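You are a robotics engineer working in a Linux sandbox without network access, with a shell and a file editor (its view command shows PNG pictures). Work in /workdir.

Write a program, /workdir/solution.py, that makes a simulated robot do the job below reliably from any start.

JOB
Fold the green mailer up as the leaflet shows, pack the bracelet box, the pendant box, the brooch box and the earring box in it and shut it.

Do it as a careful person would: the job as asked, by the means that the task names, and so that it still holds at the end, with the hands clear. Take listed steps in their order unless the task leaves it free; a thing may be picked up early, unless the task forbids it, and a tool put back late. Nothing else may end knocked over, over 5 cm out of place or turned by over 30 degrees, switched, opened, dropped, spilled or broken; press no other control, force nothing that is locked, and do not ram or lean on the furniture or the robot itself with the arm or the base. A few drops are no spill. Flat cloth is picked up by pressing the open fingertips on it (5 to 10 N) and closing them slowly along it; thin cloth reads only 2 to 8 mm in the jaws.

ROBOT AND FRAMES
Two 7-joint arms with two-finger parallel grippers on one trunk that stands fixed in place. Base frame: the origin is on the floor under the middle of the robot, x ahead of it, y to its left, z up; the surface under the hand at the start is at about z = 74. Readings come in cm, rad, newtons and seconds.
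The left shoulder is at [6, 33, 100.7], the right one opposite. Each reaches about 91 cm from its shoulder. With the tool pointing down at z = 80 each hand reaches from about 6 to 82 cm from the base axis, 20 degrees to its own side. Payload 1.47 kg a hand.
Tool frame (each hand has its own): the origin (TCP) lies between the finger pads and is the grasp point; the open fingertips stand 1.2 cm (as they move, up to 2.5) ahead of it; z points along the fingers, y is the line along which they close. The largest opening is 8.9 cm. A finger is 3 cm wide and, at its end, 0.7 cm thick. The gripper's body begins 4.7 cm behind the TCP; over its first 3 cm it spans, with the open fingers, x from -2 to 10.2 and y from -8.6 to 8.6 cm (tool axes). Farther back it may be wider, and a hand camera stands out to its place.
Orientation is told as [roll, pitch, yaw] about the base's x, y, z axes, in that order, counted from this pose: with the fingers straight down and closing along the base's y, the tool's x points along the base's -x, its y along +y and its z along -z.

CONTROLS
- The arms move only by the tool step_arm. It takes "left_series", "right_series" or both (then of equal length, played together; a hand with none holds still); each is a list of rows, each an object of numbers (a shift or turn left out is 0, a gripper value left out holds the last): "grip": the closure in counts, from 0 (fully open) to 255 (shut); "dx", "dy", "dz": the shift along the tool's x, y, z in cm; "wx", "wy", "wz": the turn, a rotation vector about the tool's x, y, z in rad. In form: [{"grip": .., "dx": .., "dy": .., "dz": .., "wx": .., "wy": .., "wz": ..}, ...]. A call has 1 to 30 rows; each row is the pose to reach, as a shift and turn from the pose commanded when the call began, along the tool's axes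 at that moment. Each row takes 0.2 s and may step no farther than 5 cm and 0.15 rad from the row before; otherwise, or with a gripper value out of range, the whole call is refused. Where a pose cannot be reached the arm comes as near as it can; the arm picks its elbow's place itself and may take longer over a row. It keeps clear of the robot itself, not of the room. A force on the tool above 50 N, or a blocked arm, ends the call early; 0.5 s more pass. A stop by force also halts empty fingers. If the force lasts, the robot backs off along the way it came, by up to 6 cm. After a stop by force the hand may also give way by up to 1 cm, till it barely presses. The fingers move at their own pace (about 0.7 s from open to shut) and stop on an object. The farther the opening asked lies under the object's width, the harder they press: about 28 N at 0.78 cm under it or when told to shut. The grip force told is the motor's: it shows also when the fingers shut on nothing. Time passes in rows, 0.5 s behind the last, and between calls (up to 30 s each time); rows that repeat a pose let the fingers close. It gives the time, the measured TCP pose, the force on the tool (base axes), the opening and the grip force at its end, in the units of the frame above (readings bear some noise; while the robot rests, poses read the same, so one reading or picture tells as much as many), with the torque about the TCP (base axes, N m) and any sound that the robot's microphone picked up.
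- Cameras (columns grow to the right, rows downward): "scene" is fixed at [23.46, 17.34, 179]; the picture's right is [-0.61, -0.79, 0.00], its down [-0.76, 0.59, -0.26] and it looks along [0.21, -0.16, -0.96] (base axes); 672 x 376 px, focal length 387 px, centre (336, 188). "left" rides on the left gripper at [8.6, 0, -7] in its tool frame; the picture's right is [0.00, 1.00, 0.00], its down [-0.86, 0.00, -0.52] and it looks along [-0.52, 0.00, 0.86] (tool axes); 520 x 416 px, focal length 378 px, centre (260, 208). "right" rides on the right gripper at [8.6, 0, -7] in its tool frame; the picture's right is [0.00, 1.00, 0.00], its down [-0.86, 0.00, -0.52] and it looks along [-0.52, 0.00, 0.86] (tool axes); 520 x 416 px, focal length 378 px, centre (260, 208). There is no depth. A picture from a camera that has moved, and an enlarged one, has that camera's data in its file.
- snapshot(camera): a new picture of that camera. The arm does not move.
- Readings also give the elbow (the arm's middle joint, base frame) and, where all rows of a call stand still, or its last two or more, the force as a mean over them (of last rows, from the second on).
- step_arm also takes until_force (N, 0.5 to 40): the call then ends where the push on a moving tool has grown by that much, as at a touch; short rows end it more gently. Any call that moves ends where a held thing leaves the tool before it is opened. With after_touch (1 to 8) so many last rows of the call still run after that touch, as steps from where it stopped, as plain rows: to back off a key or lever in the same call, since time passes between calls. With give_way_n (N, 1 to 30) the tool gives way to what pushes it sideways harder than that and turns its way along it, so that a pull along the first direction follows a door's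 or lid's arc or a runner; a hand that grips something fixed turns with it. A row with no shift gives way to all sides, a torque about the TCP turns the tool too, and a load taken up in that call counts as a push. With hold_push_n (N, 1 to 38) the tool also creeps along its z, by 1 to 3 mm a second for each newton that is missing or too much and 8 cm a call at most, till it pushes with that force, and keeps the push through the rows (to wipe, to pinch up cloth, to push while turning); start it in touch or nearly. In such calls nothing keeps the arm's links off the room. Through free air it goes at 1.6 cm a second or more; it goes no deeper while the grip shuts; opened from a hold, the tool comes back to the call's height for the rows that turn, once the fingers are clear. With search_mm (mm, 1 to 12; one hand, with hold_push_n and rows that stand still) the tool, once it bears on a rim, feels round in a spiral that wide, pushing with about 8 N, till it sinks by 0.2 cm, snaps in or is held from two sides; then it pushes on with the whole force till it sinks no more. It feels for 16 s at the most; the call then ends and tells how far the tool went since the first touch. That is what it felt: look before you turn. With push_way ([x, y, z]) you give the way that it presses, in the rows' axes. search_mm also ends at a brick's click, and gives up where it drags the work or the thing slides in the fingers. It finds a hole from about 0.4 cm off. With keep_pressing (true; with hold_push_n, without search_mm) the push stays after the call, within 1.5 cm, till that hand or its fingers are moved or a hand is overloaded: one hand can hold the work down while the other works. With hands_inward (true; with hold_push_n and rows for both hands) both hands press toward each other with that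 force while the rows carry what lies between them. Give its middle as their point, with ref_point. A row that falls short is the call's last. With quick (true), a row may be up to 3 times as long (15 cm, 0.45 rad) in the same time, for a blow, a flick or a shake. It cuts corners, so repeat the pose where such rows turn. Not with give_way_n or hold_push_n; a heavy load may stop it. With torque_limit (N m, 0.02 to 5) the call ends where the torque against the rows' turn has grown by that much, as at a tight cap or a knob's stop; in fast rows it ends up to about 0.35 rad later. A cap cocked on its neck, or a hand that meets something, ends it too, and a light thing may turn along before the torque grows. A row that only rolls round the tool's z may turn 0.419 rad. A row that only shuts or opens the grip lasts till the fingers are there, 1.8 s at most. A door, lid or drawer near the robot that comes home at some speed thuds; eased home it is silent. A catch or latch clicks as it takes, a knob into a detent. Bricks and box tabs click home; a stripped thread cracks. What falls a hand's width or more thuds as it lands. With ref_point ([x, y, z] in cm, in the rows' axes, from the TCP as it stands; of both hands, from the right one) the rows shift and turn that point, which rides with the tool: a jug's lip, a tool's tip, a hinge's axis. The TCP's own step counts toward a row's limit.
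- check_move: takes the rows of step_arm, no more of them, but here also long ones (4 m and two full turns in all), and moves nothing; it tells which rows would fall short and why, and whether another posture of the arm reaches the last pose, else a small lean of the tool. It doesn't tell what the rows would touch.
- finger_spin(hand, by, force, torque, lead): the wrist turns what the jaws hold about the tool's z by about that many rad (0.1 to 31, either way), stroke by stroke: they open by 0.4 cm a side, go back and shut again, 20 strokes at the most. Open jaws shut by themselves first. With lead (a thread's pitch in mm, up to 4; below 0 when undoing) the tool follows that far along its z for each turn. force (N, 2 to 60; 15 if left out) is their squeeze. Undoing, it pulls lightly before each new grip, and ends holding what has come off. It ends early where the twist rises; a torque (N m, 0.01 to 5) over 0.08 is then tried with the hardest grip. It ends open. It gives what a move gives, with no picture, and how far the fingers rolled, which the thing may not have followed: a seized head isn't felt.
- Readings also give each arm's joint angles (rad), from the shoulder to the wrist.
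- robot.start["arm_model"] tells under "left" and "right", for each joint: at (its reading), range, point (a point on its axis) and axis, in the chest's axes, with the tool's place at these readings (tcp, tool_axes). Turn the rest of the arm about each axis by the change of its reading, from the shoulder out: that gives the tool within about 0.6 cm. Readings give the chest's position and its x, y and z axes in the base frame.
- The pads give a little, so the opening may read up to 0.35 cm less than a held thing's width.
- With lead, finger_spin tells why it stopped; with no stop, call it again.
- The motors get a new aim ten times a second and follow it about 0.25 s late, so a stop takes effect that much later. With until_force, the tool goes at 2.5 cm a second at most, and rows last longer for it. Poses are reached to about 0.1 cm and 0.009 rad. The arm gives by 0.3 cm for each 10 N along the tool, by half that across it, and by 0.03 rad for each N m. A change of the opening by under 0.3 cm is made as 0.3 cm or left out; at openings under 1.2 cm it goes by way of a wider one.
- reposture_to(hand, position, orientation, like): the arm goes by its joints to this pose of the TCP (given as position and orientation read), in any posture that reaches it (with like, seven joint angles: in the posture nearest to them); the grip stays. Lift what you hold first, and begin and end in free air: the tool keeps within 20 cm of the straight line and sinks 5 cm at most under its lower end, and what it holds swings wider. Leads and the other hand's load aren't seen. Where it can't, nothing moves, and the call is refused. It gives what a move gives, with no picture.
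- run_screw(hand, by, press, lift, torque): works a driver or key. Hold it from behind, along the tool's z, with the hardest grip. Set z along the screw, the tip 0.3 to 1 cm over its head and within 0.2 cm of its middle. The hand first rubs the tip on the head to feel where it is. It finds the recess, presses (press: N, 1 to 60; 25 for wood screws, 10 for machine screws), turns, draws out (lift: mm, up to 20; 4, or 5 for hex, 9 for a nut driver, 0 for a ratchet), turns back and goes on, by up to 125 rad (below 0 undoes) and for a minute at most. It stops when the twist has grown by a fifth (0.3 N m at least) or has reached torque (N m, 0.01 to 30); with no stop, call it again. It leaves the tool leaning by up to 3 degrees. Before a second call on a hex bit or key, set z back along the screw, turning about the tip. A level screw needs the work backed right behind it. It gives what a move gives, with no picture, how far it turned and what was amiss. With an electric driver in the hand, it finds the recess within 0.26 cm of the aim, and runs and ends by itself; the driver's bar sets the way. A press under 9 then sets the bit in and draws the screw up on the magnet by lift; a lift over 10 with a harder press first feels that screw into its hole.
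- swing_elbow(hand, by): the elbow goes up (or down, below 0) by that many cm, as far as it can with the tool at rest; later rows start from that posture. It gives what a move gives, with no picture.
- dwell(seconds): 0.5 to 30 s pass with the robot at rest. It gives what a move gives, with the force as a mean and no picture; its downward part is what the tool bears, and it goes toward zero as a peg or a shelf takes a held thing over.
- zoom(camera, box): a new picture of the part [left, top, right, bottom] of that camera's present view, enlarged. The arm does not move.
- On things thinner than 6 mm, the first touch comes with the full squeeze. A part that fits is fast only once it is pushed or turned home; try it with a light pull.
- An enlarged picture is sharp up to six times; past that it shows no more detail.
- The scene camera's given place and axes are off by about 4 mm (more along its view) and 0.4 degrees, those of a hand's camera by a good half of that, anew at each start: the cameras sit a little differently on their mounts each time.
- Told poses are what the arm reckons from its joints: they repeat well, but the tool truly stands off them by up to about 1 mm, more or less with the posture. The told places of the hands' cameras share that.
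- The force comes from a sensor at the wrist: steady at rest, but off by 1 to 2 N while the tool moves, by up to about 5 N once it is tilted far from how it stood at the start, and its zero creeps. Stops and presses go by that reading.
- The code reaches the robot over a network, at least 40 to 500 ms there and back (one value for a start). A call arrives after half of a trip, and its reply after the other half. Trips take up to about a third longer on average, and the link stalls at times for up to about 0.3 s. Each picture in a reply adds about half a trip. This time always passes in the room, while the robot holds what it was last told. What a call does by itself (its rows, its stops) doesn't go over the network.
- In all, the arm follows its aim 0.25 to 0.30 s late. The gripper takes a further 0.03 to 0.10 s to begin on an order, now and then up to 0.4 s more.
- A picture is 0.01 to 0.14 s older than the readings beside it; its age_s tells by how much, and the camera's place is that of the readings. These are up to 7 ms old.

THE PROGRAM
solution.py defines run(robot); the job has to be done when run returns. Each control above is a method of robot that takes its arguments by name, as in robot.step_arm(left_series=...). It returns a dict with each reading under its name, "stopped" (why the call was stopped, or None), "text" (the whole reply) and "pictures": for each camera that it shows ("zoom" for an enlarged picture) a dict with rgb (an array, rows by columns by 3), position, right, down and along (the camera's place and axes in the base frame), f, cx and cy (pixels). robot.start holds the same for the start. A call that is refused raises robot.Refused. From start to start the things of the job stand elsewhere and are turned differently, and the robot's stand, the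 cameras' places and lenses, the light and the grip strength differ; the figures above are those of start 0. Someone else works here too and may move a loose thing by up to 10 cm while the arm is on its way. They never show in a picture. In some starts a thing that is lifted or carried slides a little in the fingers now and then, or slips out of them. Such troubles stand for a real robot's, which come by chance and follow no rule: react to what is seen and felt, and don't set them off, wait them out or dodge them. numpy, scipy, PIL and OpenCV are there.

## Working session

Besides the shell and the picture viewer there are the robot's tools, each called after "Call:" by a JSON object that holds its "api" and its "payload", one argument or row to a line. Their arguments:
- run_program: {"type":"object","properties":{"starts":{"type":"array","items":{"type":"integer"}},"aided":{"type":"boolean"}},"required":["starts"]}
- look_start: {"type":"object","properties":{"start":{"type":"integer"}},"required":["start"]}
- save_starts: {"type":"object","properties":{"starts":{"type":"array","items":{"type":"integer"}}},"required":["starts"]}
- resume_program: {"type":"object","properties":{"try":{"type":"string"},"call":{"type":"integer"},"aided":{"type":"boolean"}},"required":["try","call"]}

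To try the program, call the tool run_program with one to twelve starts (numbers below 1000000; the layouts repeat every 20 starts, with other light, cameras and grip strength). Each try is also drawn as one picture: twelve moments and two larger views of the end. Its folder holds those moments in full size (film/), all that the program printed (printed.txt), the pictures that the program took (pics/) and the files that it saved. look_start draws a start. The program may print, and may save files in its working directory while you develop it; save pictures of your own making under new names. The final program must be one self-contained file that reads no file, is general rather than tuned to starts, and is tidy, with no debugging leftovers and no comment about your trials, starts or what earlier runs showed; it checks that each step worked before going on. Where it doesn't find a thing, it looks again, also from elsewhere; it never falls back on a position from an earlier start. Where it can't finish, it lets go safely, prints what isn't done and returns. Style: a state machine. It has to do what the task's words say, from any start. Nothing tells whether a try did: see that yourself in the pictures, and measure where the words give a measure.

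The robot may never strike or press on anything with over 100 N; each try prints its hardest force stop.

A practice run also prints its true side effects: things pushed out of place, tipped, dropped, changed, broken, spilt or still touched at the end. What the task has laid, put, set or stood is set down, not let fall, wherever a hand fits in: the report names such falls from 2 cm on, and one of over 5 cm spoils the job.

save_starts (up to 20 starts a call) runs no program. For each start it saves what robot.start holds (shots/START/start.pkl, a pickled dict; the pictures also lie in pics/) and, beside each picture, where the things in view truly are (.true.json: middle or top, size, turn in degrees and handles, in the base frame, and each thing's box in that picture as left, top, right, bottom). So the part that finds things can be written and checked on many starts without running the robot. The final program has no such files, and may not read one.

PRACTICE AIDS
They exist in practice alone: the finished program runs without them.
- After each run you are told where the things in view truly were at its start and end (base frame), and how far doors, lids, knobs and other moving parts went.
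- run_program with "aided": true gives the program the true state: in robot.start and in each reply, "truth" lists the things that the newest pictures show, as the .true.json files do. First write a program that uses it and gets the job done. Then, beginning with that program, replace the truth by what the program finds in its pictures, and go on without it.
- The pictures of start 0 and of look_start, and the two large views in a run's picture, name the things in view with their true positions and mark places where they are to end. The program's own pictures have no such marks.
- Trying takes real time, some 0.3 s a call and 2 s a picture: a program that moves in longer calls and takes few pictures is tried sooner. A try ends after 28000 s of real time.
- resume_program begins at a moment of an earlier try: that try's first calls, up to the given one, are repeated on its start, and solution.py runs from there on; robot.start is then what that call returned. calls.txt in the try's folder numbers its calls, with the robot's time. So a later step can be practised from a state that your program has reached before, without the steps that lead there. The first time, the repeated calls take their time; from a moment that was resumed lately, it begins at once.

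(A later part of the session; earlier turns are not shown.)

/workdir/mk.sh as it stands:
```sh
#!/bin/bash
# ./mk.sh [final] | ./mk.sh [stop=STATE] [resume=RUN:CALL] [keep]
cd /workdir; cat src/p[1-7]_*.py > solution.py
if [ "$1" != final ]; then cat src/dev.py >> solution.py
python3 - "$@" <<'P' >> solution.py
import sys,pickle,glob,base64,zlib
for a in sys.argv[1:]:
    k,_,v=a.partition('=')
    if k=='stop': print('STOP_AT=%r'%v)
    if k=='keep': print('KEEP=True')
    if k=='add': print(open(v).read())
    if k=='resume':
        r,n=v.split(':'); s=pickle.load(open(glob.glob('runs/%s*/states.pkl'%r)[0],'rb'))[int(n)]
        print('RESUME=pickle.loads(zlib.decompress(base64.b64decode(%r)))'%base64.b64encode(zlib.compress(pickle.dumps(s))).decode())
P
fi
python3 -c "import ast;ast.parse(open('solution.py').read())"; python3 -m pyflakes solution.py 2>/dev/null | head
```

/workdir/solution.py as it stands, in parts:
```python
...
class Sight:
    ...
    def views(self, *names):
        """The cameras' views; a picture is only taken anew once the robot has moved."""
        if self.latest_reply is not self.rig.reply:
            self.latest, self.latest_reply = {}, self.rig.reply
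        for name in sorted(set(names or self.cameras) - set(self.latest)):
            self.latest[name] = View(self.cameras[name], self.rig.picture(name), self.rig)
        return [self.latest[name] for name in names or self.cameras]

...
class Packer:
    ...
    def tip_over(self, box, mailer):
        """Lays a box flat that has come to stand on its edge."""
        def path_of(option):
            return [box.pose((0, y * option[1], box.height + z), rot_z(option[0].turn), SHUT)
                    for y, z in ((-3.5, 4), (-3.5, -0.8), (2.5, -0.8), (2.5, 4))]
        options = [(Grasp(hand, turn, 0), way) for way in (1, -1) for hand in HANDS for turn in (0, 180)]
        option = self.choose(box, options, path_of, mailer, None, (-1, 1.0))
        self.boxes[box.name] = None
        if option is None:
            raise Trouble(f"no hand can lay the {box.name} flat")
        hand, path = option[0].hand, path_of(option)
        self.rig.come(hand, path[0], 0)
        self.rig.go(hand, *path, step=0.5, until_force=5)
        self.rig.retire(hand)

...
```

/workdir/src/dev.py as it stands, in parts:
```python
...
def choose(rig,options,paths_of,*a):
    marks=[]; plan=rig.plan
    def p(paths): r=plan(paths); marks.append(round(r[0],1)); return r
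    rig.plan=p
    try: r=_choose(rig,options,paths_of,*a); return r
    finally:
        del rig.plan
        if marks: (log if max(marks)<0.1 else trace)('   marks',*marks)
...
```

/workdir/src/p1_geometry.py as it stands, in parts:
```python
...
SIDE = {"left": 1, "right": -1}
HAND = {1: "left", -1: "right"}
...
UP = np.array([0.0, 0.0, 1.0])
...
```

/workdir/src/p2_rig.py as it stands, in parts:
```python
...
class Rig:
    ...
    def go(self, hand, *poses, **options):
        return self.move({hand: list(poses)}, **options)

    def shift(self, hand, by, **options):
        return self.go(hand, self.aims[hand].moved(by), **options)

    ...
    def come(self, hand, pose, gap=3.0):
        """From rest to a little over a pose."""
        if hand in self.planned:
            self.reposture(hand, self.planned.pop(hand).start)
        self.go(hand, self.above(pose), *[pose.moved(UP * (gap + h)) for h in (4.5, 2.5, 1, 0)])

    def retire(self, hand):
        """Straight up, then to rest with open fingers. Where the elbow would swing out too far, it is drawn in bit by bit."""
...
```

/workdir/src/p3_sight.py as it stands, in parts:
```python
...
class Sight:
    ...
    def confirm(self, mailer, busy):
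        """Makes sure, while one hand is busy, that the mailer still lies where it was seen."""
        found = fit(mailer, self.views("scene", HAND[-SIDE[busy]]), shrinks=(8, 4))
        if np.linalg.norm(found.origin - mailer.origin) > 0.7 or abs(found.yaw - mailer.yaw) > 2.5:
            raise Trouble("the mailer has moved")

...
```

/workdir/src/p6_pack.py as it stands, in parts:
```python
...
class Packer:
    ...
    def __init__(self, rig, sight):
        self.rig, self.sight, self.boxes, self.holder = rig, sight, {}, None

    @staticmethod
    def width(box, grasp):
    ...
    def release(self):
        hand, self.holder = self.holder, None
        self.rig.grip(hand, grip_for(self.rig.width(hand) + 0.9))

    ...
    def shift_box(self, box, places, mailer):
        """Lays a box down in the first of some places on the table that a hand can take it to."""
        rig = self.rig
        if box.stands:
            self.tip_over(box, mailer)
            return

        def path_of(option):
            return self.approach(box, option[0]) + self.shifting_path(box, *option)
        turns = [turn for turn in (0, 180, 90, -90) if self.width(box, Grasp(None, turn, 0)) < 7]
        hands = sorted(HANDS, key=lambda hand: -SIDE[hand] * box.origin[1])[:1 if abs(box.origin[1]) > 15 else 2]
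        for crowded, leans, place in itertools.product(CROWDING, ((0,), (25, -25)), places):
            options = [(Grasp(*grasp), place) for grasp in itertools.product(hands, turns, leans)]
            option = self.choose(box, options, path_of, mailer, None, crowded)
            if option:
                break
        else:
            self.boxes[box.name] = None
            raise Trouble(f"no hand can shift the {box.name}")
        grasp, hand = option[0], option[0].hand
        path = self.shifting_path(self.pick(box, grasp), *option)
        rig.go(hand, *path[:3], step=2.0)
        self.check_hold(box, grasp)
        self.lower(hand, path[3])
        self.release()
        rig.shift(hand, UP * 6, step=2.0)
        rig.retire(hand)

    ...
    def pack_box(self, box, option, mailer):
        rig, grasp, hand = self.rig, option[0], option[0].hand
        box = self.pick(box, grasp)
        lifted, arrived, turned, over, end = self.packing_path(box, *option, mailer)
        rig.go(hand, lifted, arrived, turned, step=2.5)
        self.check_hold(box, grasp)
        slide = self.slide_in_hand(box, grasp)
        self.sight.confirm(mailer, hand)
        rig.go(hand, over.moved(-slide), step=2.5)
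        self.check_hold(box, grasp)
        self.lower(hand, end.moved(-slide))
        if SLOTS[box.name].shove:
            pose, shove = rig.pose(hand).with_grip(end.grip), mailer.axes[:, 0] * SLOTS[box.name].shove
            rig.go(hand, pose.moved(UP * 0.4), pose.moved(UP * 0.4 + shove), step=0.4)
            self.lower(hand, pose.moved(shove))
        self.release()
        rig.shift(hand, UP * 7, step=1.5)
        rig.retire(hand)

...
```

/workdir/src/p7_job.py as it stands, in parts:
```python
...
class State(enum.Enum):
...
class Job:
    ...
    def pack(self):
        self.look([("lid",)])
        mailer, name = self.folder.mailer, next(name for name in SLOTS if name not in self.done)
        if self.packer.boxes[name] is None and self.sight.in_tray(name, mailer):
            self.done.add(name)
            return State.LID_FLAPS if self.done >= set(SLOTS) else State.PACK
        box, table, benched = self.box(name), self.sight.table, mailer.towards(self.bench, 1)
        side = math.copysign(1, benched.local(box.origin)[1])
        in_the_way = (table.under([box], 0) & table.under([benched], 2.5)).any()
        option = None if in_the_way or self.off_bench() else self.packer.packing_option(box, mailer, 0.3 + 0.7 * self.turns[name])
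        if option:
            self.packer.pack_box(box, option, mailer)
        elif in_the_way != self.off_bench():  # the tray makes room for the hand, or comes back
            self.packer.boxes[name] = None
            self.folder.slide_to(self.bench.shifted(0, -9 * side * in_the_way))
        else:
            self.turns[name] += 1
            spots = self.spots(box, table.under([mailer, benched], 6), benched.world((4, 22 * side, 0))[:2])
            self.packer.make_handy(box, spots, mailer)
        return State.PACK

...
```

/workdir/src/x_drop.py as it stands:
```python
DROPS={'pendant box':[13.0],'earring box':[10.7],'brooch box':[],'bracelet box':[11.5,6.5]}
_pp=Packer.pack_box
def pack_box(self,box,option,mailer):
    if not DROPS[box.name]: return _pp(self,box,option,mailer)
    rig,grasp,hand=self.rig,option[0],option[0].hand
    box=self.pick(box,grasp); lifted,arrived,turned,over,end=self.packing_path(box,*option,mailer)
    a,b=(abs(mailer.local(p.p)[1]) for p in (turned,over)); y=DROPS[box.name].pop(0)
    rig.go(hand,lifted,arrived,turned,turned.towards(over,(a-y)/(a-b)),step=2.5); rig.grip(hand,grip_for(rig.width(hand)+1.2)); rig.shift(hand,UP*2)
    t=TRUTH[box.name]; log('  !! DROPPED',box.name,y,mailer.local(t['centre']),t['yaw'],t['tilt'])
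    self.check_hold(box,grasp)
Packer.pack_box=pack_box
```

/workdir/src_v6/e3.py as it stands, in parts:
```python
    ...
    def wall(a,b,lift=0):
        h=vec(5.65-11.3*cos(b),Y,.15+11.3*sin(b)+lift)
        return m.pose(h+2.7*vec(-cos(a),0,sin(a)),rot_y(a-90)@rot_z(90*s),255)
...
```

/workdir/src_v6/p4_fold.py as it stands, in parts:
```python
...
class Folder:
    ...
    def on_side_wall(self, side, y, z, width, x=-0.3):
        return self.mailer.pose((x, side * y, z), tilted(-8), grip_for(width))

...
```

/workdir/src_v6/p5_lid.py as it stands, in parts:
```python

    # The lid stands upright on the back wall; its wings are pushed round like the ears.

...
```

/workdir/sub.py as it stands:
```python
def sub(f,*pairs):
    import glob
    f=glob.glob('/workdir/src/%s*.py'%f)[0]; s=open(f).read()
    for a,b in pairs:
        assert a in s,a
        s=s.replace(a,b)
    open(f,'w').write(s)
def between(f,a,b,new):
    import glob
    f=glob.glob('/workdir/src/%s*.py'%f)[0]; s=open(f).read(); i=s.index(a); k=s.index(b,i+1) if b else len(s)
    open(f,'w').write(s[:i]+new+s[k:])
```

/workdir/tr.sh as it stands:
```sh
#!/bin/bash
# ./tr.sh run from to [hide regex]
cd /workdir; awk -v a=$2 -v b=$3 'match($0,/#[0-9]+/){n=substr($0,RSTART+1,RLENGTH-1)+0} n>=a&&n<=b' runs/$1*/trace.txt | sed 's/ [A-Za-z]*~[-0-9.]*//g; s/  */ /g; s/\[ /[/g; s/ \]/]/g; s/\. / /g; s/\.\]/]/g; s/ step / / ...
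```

Call:
{"api": "resume_program", "payload": {
  "try": "runs/079_start26",
  "call": 301,
  "aided": true
}}

```text
start 26: the program ran to its end; ended at 1394 s after 410 calls; force stops 1, the hardest at 62 N; side effects: bracelet box was let fall 4 cm into its place; picture: runs/082_start26/film.png
truly, at the start (base frame, cm): green mailer middle [39.0, 2.3, 74.1], turned -92.0 degrees; bracelet box middle [52.2, 25.2, 74.8], turned -113.0 degrees; green mailer inside top [39.4, 2.3, 74.3], turned -92.0 degrees; pendant box middle [38.7, -37.1, 74.8], turned 85.0 degrees; brooch box middle [57.8, -30.3, 74.8], turned -21.0 degrees; earring box middle [28.7, 32.6, 74.8], turned 171.0 degrees; green mailer left wall top middle [39.5, 18.4, 74.1], turned to 0.0 degrees (shut 90.0, open 0.0); green mailer left outer wall middle [39.4, 15.1, 74.1], turned to -0.0 degrees (shut 90.0, open 0.0); green mailer left inner wall middle [39.6, 21.6, 74.1], turned to 0.0 degrees (shut 90.0, open 0.0); green mailer left back ear middle [47.9, 14.0, 74.1], turned to 0.0 degrees (shut 90.0, open 0.0); green mailer left front ear middle [30.9, 14.6, 74.1], turned to -0.0 degrees (shut 90.0, open 0.0); green mailer left lid wing middle [56.5, 12.6, 74.1], turned to 0.0 degrees (shut 90.0, open 0.0); green mailer back wall middle [47.6, 2.0, 74.1], turned to -0.0 degrees (shut 90.0, open 0.0); green mailer front wall middle [30.4, 2.6, 74.1], turned to 0.0 degrees (shut 90.0, open 0.0); green mailer lid middle [56.0, 1.8, 74.1], turned to -0.0 degrees (shut 90.0, open 0.0); green mailer right inner wall middle [38.4, -17.0, 74.1], turned to 0.0 degrees (shut 90.0, open 0.0)
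truly, at the end (base frame, cm): green mailer middle [43.8, 0.1, 74.1], turned -83.0 degrees; brooch box middle [42.3, -5.0, 75.1], turned 93.0 degrees; earring box middle [42.3, 3.1, 75.1], turned -178.0 degrees; green mailer left lid wing middle [42.4, 8.7, 81.6], turned to 88.0 degrees (shut 90.0, open 0.0); green mailer right lid wing middle [44.7, -8.7, 81.6], turned to 88.0 degrees (shut 90.0, open 0.0); green mailer left wall top middle [42.6, 9.5, 80.1], turned to 90.0 degrees (shut 90.0, open 0.0); green mailer right wall top middle [45.0, -9.4, 80.1], turned to 88.9 degrees (shut 90.0, open 0.0); green mailer left outer wall middle [42.5, 9.8, 77.1], turned to 89.5 degrees (shut 90.0, open 0.0); green mailer right outer wall middle [45.1, -9.7, 77.1], turned to 89.5 degrees (shut 90.0, open 0.0); green mailer tuck flap middle [38.2, -0.7, 85.2], turned to 65.9 degrees (shut 90.0, open 0.0); ring box lid middle [36.5, -49.5, 74.8], turned -97.0 degrees; green mailer lid middle [44.9, 0.2, 83.3], turned to 52.7 degrees (shut 90.0, open 0.0); gold box neck middle [53.0, -50.0, 75.7], turned -84.0 degrees; green mailer front wall middle [38.3, -0.7, 77.1], turned to 91.0 degrees (shut 90.0, open 0.0); green mailer back wall middle [49.3, 0.8, 77.1], turned to 91.3 degrees (shut 90.0, open 0.0)
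truly, parts that move: green mailer left wall top turns from 90 (shut) to 0 (open) degrees: 0 at the start, 0 to 94.3 on the way, 90 at the end; green mailer left outer wall turns from 90 (shut) to 0 (open) degrees: -0 at the start, -0 to 90.4 on the way, 89.5 at the end; green mailer left inner wall turns from 90 (shut) to 0 (open) degrees: 0 at the start, 0 to 90.8 on the way, 89.3 at the end; green mailer left back ear turns from 90 (shut) to 0 (open) degrees: 0 at the start, 0 to 89.9 on the way, 89.5 at the end; green mailer left front ear turns from 90 (shut) to 0 (open) degrees: -0 at the start, -0 to 90 on the way, 89.5 at the end; green mailer left lid wing turns from 90 (shut) to 0 (open) degrees: 0 at the start, 0 to 169.7 on the way, 88 at the end; green mailer back wall turns from 90 (shut) to 0 (open) degrees: -0 at the start, -0 to 91.3 on the way, 91.3 at the end; green mailer front wall turns from 90 (shut) to 0 (open) degrees: 0 at the start, 0 to 91.3 on the way, 91 at the end
Trying to pack the boxes: the pendant box is not properly in the fingers.
Trying to pack the boxes: the earring box is not properly in the fingers.
Trying to pack the boxes: the bracelet box is not properly in the fingers.
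Trying to pack the boxes: the bracelet box is not properly in the fingers.
Trying to fold the tuck flap and the wings: stopped in row 5 (left hand): the force on the tool passed its limit at 62 N (the readings are from after the stop).
Trying to shut the lid: the lid does not go all the way down.
Trying to shut the lid: the lid does not go all the way down.
Trying to shut the lid: the lid does not go all the way down.
Trying to shut the lid: the lid does not go all the way down.
Not done: shut the lid.
```

```bash
cd /workdir && grep -vE 'marks|^PACK|in False' runs/082*/log.txt | sed -E 's/ L0.*//' | cut -c1-150 | sed 's/  */ /g' | uniq | head -90
```

```text
 seen [43.8 0. 0.3]
 !! DROPPED pendant box 13.0 [ -0.23 -13.34 0.8 ] 90.0 0
 !! Trouble('the pendant box is not properly in the fingers') #315
 seen [43.8 0.1 0.2]
 seen [44. 9. 0.3]
 put pen [ 44. -13.] [ 3.79 -32.43 0.8 ] -0
 seen [44. 9. 0.3]
 seen [44.2 0.2 0.3]
 put pen [ 48. -23.] [3.99 0.01 1.1 ] -0
 seen [45. 0.2 0.5]
 in True
 seen [45. 0.2 0.5]
 put ear [29. 33.] [ 2.85 22.84 0.8 ] -8
 seen [45. 0.2 0.6]
 !! DROPPED earring box 10.7 [-2.08 14.8 0.8 ] -88.0 180
 !! Trouble('the earring box is not properly in the fingers') #418
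 seen [45. 0.2 0.4]
 put ear [43. 15.] [-1.7 3.29 1.1 ] 1
 seen [45.1 0.2 0.4]
 in True
 seen [45.1 0.2 0.4]
 put bro [ 58. -33.] [-1.78 -3.1 1.1 ] -0
 seen [45.1 0.3 0.5]
 in True
 seen [45.1 0.3 0.5]
 !! DROPPED bracelet box 11.5 [-1.15 12.02 4.8 ] -90.0 52
 !! Trouble('the bracelet box is not properly in the fingers') #479
 seen [45.1 0.3 0.5]
 seen [44.1 -8.9 0.2]
 put bra [44. 11.] [ 3.47 34.42 0.8 ] 1
 seen [44.1 -9. 0.2]
 seen [44.1 0.1 0.4]
 !! DROPPED bracelet box 6.5 [-1.11 6.08 5.4 ] -89.0 29
 !! Trouble('the bracelet box is not properly in the fingers') #542
 seen [44.1 0.1 0.3]
 in True
LID_FLAPS #549 t1055
 seen [44.1 0. 0.2]
 STOP #560 stopped in row 5 (left hand): the force on the tool passed its limit at 62 N (the readings
 !! Trouble('stopped in row 5 (left hand): the force on the tool passed its limit at 62 N (the readings are from after the stop)') #560
LID_FLAPS #564 t1090
 seen [45.3 0.1 5. ]
LID_FLAPS #591 t1150
 seen [45.2 -0. 5. ]
LID_FLAPS #615 t1205
 seen [45.2 -0.1 4.6]
LID_FLAPS #639 t1264
 seen [45.2 -0.2 4.5]
SHUT #645 t1274
 seen [45.1 -0.1 4.5]
 !! Trouble('the lid does not go all the way down') #675
SHUT #675 t1332
 seen [44.4 -0.1 5.5]
 !! Trouble('the lid does not go all the way down') #687
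SHUT #687 t1353
 seen [44.2 -0. 6.3]
 !! Trouble('the lid does not go all the way down') #699
SHUT #699 t1374
 seen [44. 0. 6.8]
 !! Trouble('the lid does not go all the way down') #711
END #711 t1394 real 695 cpu 91 fr=91.0 ba=91.3 li=52.7 tu=65.9 Lfe~89.5 Lbe~89.5 Lw=88.0 Lo=89.5 Lt=90.0 Li~89.3 Rfe~89.5 Rbe~89.5 Rw=88.0 Ro=89.5 Rt=
```

```bash
cd /workdir && cat > ed.py <<'E'
exec(open('sub.py').read())
sub('p5',('''    # The lid stands upright on the back wall;''','''    def clear_rim(self, side):
        """Pushes into the tray whatever lies across the top of a side wall."""
        rig, hand, path = self.rig, HAND[side], [self.on_side_wall(side, y, 6.6, 0, -1.2) for y in (17, 8)]
        rig.choose([0], lambda _: {hand: path})
        rig.come(hand, path[0])
        rig.go(hand, *path, step=0.5, until_force=6)
        rig.retire(hand)

    # The lid stands upright on the back wall;'''))
sub('p6',('''        self.rig, self.sight, self.boxes, self.holder = rig, sight, {}, None
''','''        self.rig, self.sight, self.boxes, self.holder = rig, sight, {}, None
        self.crossing = 0  # the side wall that a box has been taken over without being set down yet
'''),
('''        self.sight.confirm(mailer, hand)
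''','''        self.sight.confirm(mailer, hand)
        self.crossing = SIDE[hand]
'''),
('''        self.release()
        rig.shift(hand, UP * 7''','''        self.release()
        self.crossing = 0
        rig.shift(hand, UP * 7'''))
sub('p7',('''            self.done.add(name)
            return State.LID''','''            if self.packer.crossing:
                self.folder.clear_rim(self.packer.crossing)
            self.done.add(name)
            return State.LID'''))
E
python3 ed.py; sed -i "1s/.*/DROPS={'pendant box':[],'earring box':[],'brooch box':[],'bracelet box':[6.5]}/" src/x_drop.py; ./mk.sh resume=080_start26:319 add=src/x_drop.py stop=lid_flaps
```

```text
(no output)
```

Call:
{"api": "resume_program", "payload": {
  "try": "runs/080_start26",
  "call": 319,
  "aided": true
}}

```text
start 26: the program ran to its end; ended at 1044 s after 201 calls; force stops 0; side effects: bracelet box was let fall 3 cm into its place; picture: runs/083_start26/film.png
truly, at the start (base frame, cm): green mailer middle [39.0, 2.3, 74.1], turned -92.0 degrees; bracelet box middle [52.2, 25.2, 74.8], turned -113.0 degrees; green mailer inside top [39.4, 2.3, 74.3], turned -92.0 degrees; pendant box middle [38.7, -37.1, 74.8], turned 85.0 degrees; brooch box middle [57.8, -30.3, 74.8], turned -21.0 degrees; earring box middle [28.7, 32.6, 74.8], turned 171.0 degrees; green mailer left wall top middle [39.5, 18.4, 74.1], turned to 0.0 degrees (shut 90.0, open 0.0); green mailer left outer wall middle [39.4, 15.1, 74.1], turned to -0.0 degrees (shut 90.0, open 0.0); green mailer left inner wall middle [39.6, 21.6, 74.1], turned to 0.0 degrees (shut 90.0, open 0.0); green mailer left back ear middle [47.9, 14.0, 74.1], turned to 0.0 degrees (shut 90.0,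 open 0.0); green mailer left front ear middle [30.9, 14.6, 74.1], turned to -0.0 degrees (shut 90.0, open 0.0); green mailer left lid wing middle [56.5, 12.6, 74.1], turned to 0.0 degrees (shut 90.0, open 0.0); green mailer back wall middle [47.6, 2.0, 74.1], turned to -0.0 degrees (shut 90.0, open 0.0); green mailer front wall middle [30.4, 2.6, 74.1], turned to 0.0 degrees (shut 90.0, open 0.0); green mailer lid middle [56.0, 1.8, 74.1], turned to -0.0 degrees (shut 90.0, open 0.0); green mailer right inner wall middle [38.4, -17.0, 74.1], turned to 0.0 degrees (shut 90.0, open 0.0)
truly, at the end (base frame, cm): green mailer middle [44.7, 0.1, 74.1], turned -90.0 degrees; bracelet box middle [43.8, 6.2, 79.4], turned -89.0 degrees; green mailer inside top [45.1, 0.1, 74.3], turned -90.0 degrees; pendant box middle [48.0, 0.1, 75.1], turned 90.0 degrees; brooch box middle [42.8, -3.1, 75.1], turned 91.0 degrees; earring box middle [43.0, 3.5, 75.1], turned 91.0 degrees; green mailer left lid wing middle [50.5, 11.0, 85.6], turned to 0.2 degrees (shut 90.0, open 0.0); green mailer right lid wing middle [50.6, -10.7, 85.6], turned to 0.1 degrees (shut 90.0, open 0.0); green mailer left wall top middle [44.7, 9.7, 80.1], turned to 88.5 degrees (shut 90.0, open 0.0); green mailer right wall top middle [44.8, -9.4, 80.1], turned to 90.4 degrees (shut 90.0, open 0.0); green mailer tuck flap middle [50.6, 0.2, 93.6], turned to 1.0 degrees (shut 90.0, open 0.0); green mailer left outer wall middle [44.7, 10.0, 77.1], turned to 89.5 degrees (shut 90.0, open 0.0); green mailer right outer wall middle [44.8, -9.7, 77.1], turned to 89.5 degrees (shut 90.0, open 0.0); green mailer left front ear middle [41.5, 9.6, 77.0], turned to 89.5 degrees (shut 90.0, open 0.0); green mailer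 right front ear middle [41.6, -9.4, 77.0], turned to 89.5 degrees (shut 90.0, open 0.0); green mailer left inner wall middle [44.7, 9.3, 77.2], turned to 90.8 degrees (shut 90.0, open 0.0)
truly, parts that move: green mailer left wall top turns from 90 (shut) to 0 (open) degrees: 0 at the start, 0 to 88.5 on the way, 88.5 at the end; green mailer left outer wall turns from 90 (shut) to 0 (open) degrees: -0 at the start, -0 to 89.5 on the way, 89.5 at the end; green mailer left inner wall turns from 90 (shut) to 0 (open) degrees: 0 at the start, 0 to 90.8 on the way, 90.8 at the end; green mailer left back ear turns from 90 (shut) to 0 (open) degrees: 0 at the start, 0 to 89.5 on the way, 89.5 at the end; green mailer left front ear turns from 90 (shut) to 0 (open) degrees: -0 at the start, -0 to 89.5 on the way, 89.5 at the end; green mailer left lid wing turns from 90 (shut) to 0 (open) degrees: 0 at the start, 0 to 0.2 on the way, 0.2 at the end; green mailer back wall turns from 90 (shut) to 0 (open) degrees: -0 at the start, -0 to 89.3 on the way, 89.3 at the end; green mailer front wall turns from 90 (shut) to 0 (open) degrees: 0 at the start, 0 to 89.5 on the way, 89.5 at the end
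Trying to pack the boxes: the bracelet box is not properly in the fingers.
```

```bash
cd /workdir && grep -vE 'marks|^PACK|in False' runs/083*/log.txt | sed -E 's/ L0.*//' | cut -c1-150 | sed 's/  */ /g' | uniq | head -90
```

```text
 seen [43.8 0.1 0.2]
 box pendant box 3 !! STANDS [ 50.1 -14.7 7.1] err [-0. -0. 0.1]
 box pendant box 5 !! STANDS [ 50.1 -14.8 7.2] err [-0. -0.1 0.2]
 seen [44.2 9. 0.1]
 box pendant box 3 !! STANDS [ 50.1 -14.7 7.3] err [-0. -0. 0.3]
 box pendant box 5 !! STANDS [ 50.1 -14.8 7.2] err [ 0. -0.1 0.2]
 put pen [ 50. -15.] [ 5.9 -23.63 2.2 ] 7
 seen [44.2 9. 0. ]
 box pendant box 3 !! STANDS [ 50.1 -14.6 7.1] err [-0. -0. 0.1]
 box pendant box 5 !! STANDS [ 50.2 -14.6 7.1] err [ 0.1 -0. 0.1]
 put pen [ 50. -15.] [ 5.51 -20.4 0.8 ] 7
 seen [44.2 9. 0.1]
 put pen [ 50. -11.] [ 3.75 -32.39 0.8 ] 8
 seen [44.2 9. 0.1]
 seen [44.1 0.1 0.3]
 put pen [ 48. -23.] [ 3.89 -23.44 0.8 ] -22
 seen [44.1 0.1 0.3]
 put pen [ 48. -23.] [3.89 0. 1.1 ] -0
 seen [44.8 0.1 0.5]
 in True
 seen [44.8 0.1 0.5]
 put ear [29. 33.] [ 2.99 22.83 0.8 ] -9
 seen [44.8 0.1 0.5]
 put ear [48. 23.] [-1.79 3.38 1.1 ] 0
 seen [44.8 0.1 0.5]
 in True
 seen [44.8 0.1 0.5]
 put bro [ 58. -33.] [-2.06 -3.21 1.1 ] 0
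 seen [44.9 0.2 0.6]
 in True
 seen [44.9 0.2 0.5]
 !! DROPPED bracelet box 6.5 [-1.01 6.05 5.4 ] -89.0 29
 !! Trouble('the bracelet box is not properly in the fingers') #513
 seen [44.8 0.1 0.5]
 in True
END #520 t1044 real 276 cpu 62 fr=89.4 ba~89.4 Lfe=89.5 Lbe~89.5 Lo=89.5 Lt=88.5 Li=90.8 Rfe=89.5 Rbe~89.5 Ro=89.5 Rt=90.4 Ri~88.9
```

```bash
cd /workdir && H='fr|ba|li|tu|L[a-z]*|R[a-z]*'; ./tr.sh 083 350 385 "$H" | grep -B2 -A2 until | sed 's/|.*//' | head -20; grep '^PACK' runs/083*/log.txt | tail -1; cat > src/x_cross.py <<'E'
_r=restore
def restore(j,s): _r(j,s); j.packer.crossing=1
E
./mk.sh resume=083_start26:517 add=src/x_cross.py stop=lid_flaps
```

```text
 #350 r 7 [6.29 -27.35 8.37] F [-0.4 -0.2 -0.4] w0.00 
 #351 r 21 [5.99 -24.43 3.8] F [0.4 -0.4 1.7] w0.00 until=5 
 #352 r 7 [5.92 -24.44 25.56] F [-0 -1 0.1] w8.88 
 #353 repo r 0 [-2.21 -38.08 27.77] F [-0.5 -0.6 0.2] w8.88 
--
 #363 repo r 0 [6.42 -27.07 25.79] F [-0.1 -0.7 0] w8.88 
 #364 r 7 [6.33 -27.12 8.37] F [-0.5 -0.6 0.1] w0.00 
 #365 r 21 [5.72 -22.16 3.63] F [-0 -0.5 0.2] w0.00 until=5 
 MOVED #365 pendant box [50.1, -14.6, 76.2] [49.7, -11.4, 74.8]
 #366 r 12 [5.62 -21.22 8.42] F [-0.4 -0.6 -0.2] w0.00 until=5 
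 #367 r 6 [5.6 -21.17 25.78] F [-0 -0.7 0.2] w8.88 
 #368 repo r 0 [-2.22 -38.05 27.82] F [-0.2 -0.6 -0.2] w8.88 
--
 #376 r 4 [5.61 -20.49 3.84] F [-0.4 -0.6 0] w8.47 
 like pick pen 0.98
 #378 r 5 [5.62 -20.51 1.35] F [0.1 -0.6 0.3] w8.47 until=5 
 #379 r 2 [5.62 -20.51 0.67] F [0.2 -0.8 0.9] w6.12 
 #380 r 12 [3.8 -32.54 2.39] F [-0 -0.6 0.1] w6.12 
 MOVED #380 pendant box [49.8, -11.4, 74.9] [48.0, -23.4, 76.6]
 #381 r 5 [3.85 -32.47 0.66] F [0.1 -0.4 0.5] w6.12 until=6 
PACK #517 t1044
```

Call:
{"api": "resume_program", "payload": {
  "try": "runs/083_start26",
  "call": 517,
  "aided": true
}}

```text
start 26: the program ran to its end; ended at 1067 s after 9 calls; force stops 0; side effects: bracelet box was let fall 3 cm into its place; picture: runs/084_start26/film.png
truly, at the start (base frame, cm): green mailer middle [39.0, 2.3, 74.1], turned -92.0 degrees; bracelet box middle [52.2, 25.2, 74.8], turned -113.0 degrees; green mailer inside top [39.4, 2.3, 74.3], turned -92.0 degrees; pendant box middle [38.7, -37.1, 74.8], turned 85.0 degrees; brooch box middle [57.8, -30.3, 74.8], turned -21.0 degrees; earring box middle [28.7, 32.6, 74.8], turned 171.0 degrees; green mailer left wall top middle [39.5, 18.4, 74.1], turned to 0.0 degrees (shut 90.0, open 0.0); green mailer left outer wall middle [39.4, 15.1, 74.1], turned to -0.0 degrees (shut 90.0, open 0.0); green mailer left inner wall middle [39.6, 21.6, 74.1], turned to 0.0 degrees (shut 90.0, open 0.0); green mailer left back ear middle [47.9, 14.0, 74.1], turned to 0.0 degrees (shut 90.0, open 0.0); green mailer left front ear middle [30.9, 14.6, 74.1], turned to -0.0 degrees (shut 90.0, open 0.0); green mailer left lid wing middle [56.5, 12.6, 74.1], turned to 0.0 degrees (shut 90.0, open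 0.0); green mailer back wall middle [47.6, 2.0, 74.1], turned to -0.0 degrees (shut 90.0, open 0.0); green mailer front wall middle [30.4, 2.6, 74.1], turned to 0.0 degrees (shut 90.0, open 0.0); green mailer lid middle [56.0, 1.8, 74.1], turned to -0.0 degrees (shut 90.0, open 0.0); green mailer right inner wall middle [38.4, -17.0, 74.1], turned to 0.0 degrees (shut 90.0, open 0.0)
truly, at the end (base frame, cm): green mailer middle [44.7, 0.1, 74.1], turned -90.0 degrees; bracelet box middle [43.8, 3.5, 76.8], turned -88.0 degrees; green mailer inside top [45.1, 0.1, 74.3], turned -90.0 degrees; pendant box middle [48.0, 0.0, 75.1], turned 91.0 degrees; brooch box middle [42.8, -4.6, 75.1], turned 92.0 degrees; earring box middle [43.0, 3.4, 75.1], turned 91.0 degrees; green mailer left lid wing middle [50.5, 11.0, 85.6], turned to 0.2 degrees (shut 90.0, open 0.0); green mailer right lid wing middle [50.6, -10.7, 85.6], turned to 0.1 degrees (shut 90.0, open 0.0); green mailer left wall top middle [44.7, 9.7, 80.1], turned to 88.5 degrees (shut 90.0, open 0.0); green mailer right wall top middle [44.8, -9.4, 80.1], turned to 90.4 degrees (shut 90.0, open 0.0); green mailer tuck flap middle [50.6, 0.2, 93.6], turned to 1.0 degrees (shut 90.0, open 0.0); green mailer left outer wall middle [44.7, 10.0, 77.1], turned to 89.5 degrees (shut 90.0, open 0.0); green mailer right outer wall middle [44.8, -9.7, 77.1], turned to 89.5 degrees (shut 90.0, open 0.0); green mailer left front ear middle [41.5, 9.6, 77.0], turned to 89.5 degrees (shut 90.0, open 0.0); green mailer right front ear middle [41.6, -9.4, 77.0], turned to 89.5 degrees (shut 90.0, open 0.0); green mailer left inner wall middle [44.7, 9.3, 77.2], turned to 90.8 degrees (shut 90.0, open 0.0)
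truly, parts that move: green mailer left wall top turns from 90 (shut) to 0 (open) degrees: 0 at the start, 0 to 88.5 on the way, 88.5 at the end; green mailer left outer wall turns from 90 (shut) to 0 (open) degrees: -0 at the start, -0 to 89.5 on the way, 89.5 at the end; green mailer left inner wall turns from 90 (shut) to 0 (open) degrees: 0 at the start, 0 to 90.8 on the way, 90.8 at the end; green mailer left back ear turns from 90 (shut) to 0 (open) degrees: 0 at the start, 0 to 89.5 on the way, 89.5 at the end; green mailer left front ear turns from 90 (shut) to 0 (open) degrees: -0 at the start, -0 to 89.5 on the way, 89.5 at the end; green mailer left lid wing turns from 90 (shut) to 0 (open) degrees: 0 at the start, 0 to 0.2 on the way, 0.2 at the end; green mailer back wall turns from 90 (shut) to 0 (open) degrees: -0 at the start, -0 to 89.3 on the way, 89.3 at the end; green mailer front wall turns from 90 (shut) to 0 (open) degrees: 0 at the start, 0 to 89.5 on the way, 89.5 at the end
```

```bash
cd /workdir && cat > ed.py <<'E'
exec(open('sub.py').read())
sub('p5',('for y in (17, 8)]','for y in (17, 6)]'),('''        rig.go(hand, *path, step=0.5, until_force=6)
''','''        rig.go(hand, path[0], step=1.0)
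        rig.go(hand, path[1], step=2.8)
'''))
sub('p6',('((-3.5, 4), (-3.5, -0.8), (2.5, -0.8), (2.5, 4))','((-3.5, 4), (-3.5, -1.5), (2.5, 0), (2.5, 4))'),('*path, step=0.5, until_force=5)','*path, step=0.5, until_force=9)'))
E
python3 ed.py
./mk.sh final; wc solution.py; awk 'length>132' solution.py | wc -l; grep -nE 'trace|log\(|pickle|open\(' solution.py
```

```text
  2057  12043 102606 solution.py
8
708:# Colours are told as log(red / green), log(blue / green) and log(green), each less that of the table's wood.
745:        light = np.log(cv2.GaussianBlur(np.asarray(picture["rgb"], np.float32), (0, 0), 0.7) + 6)
```

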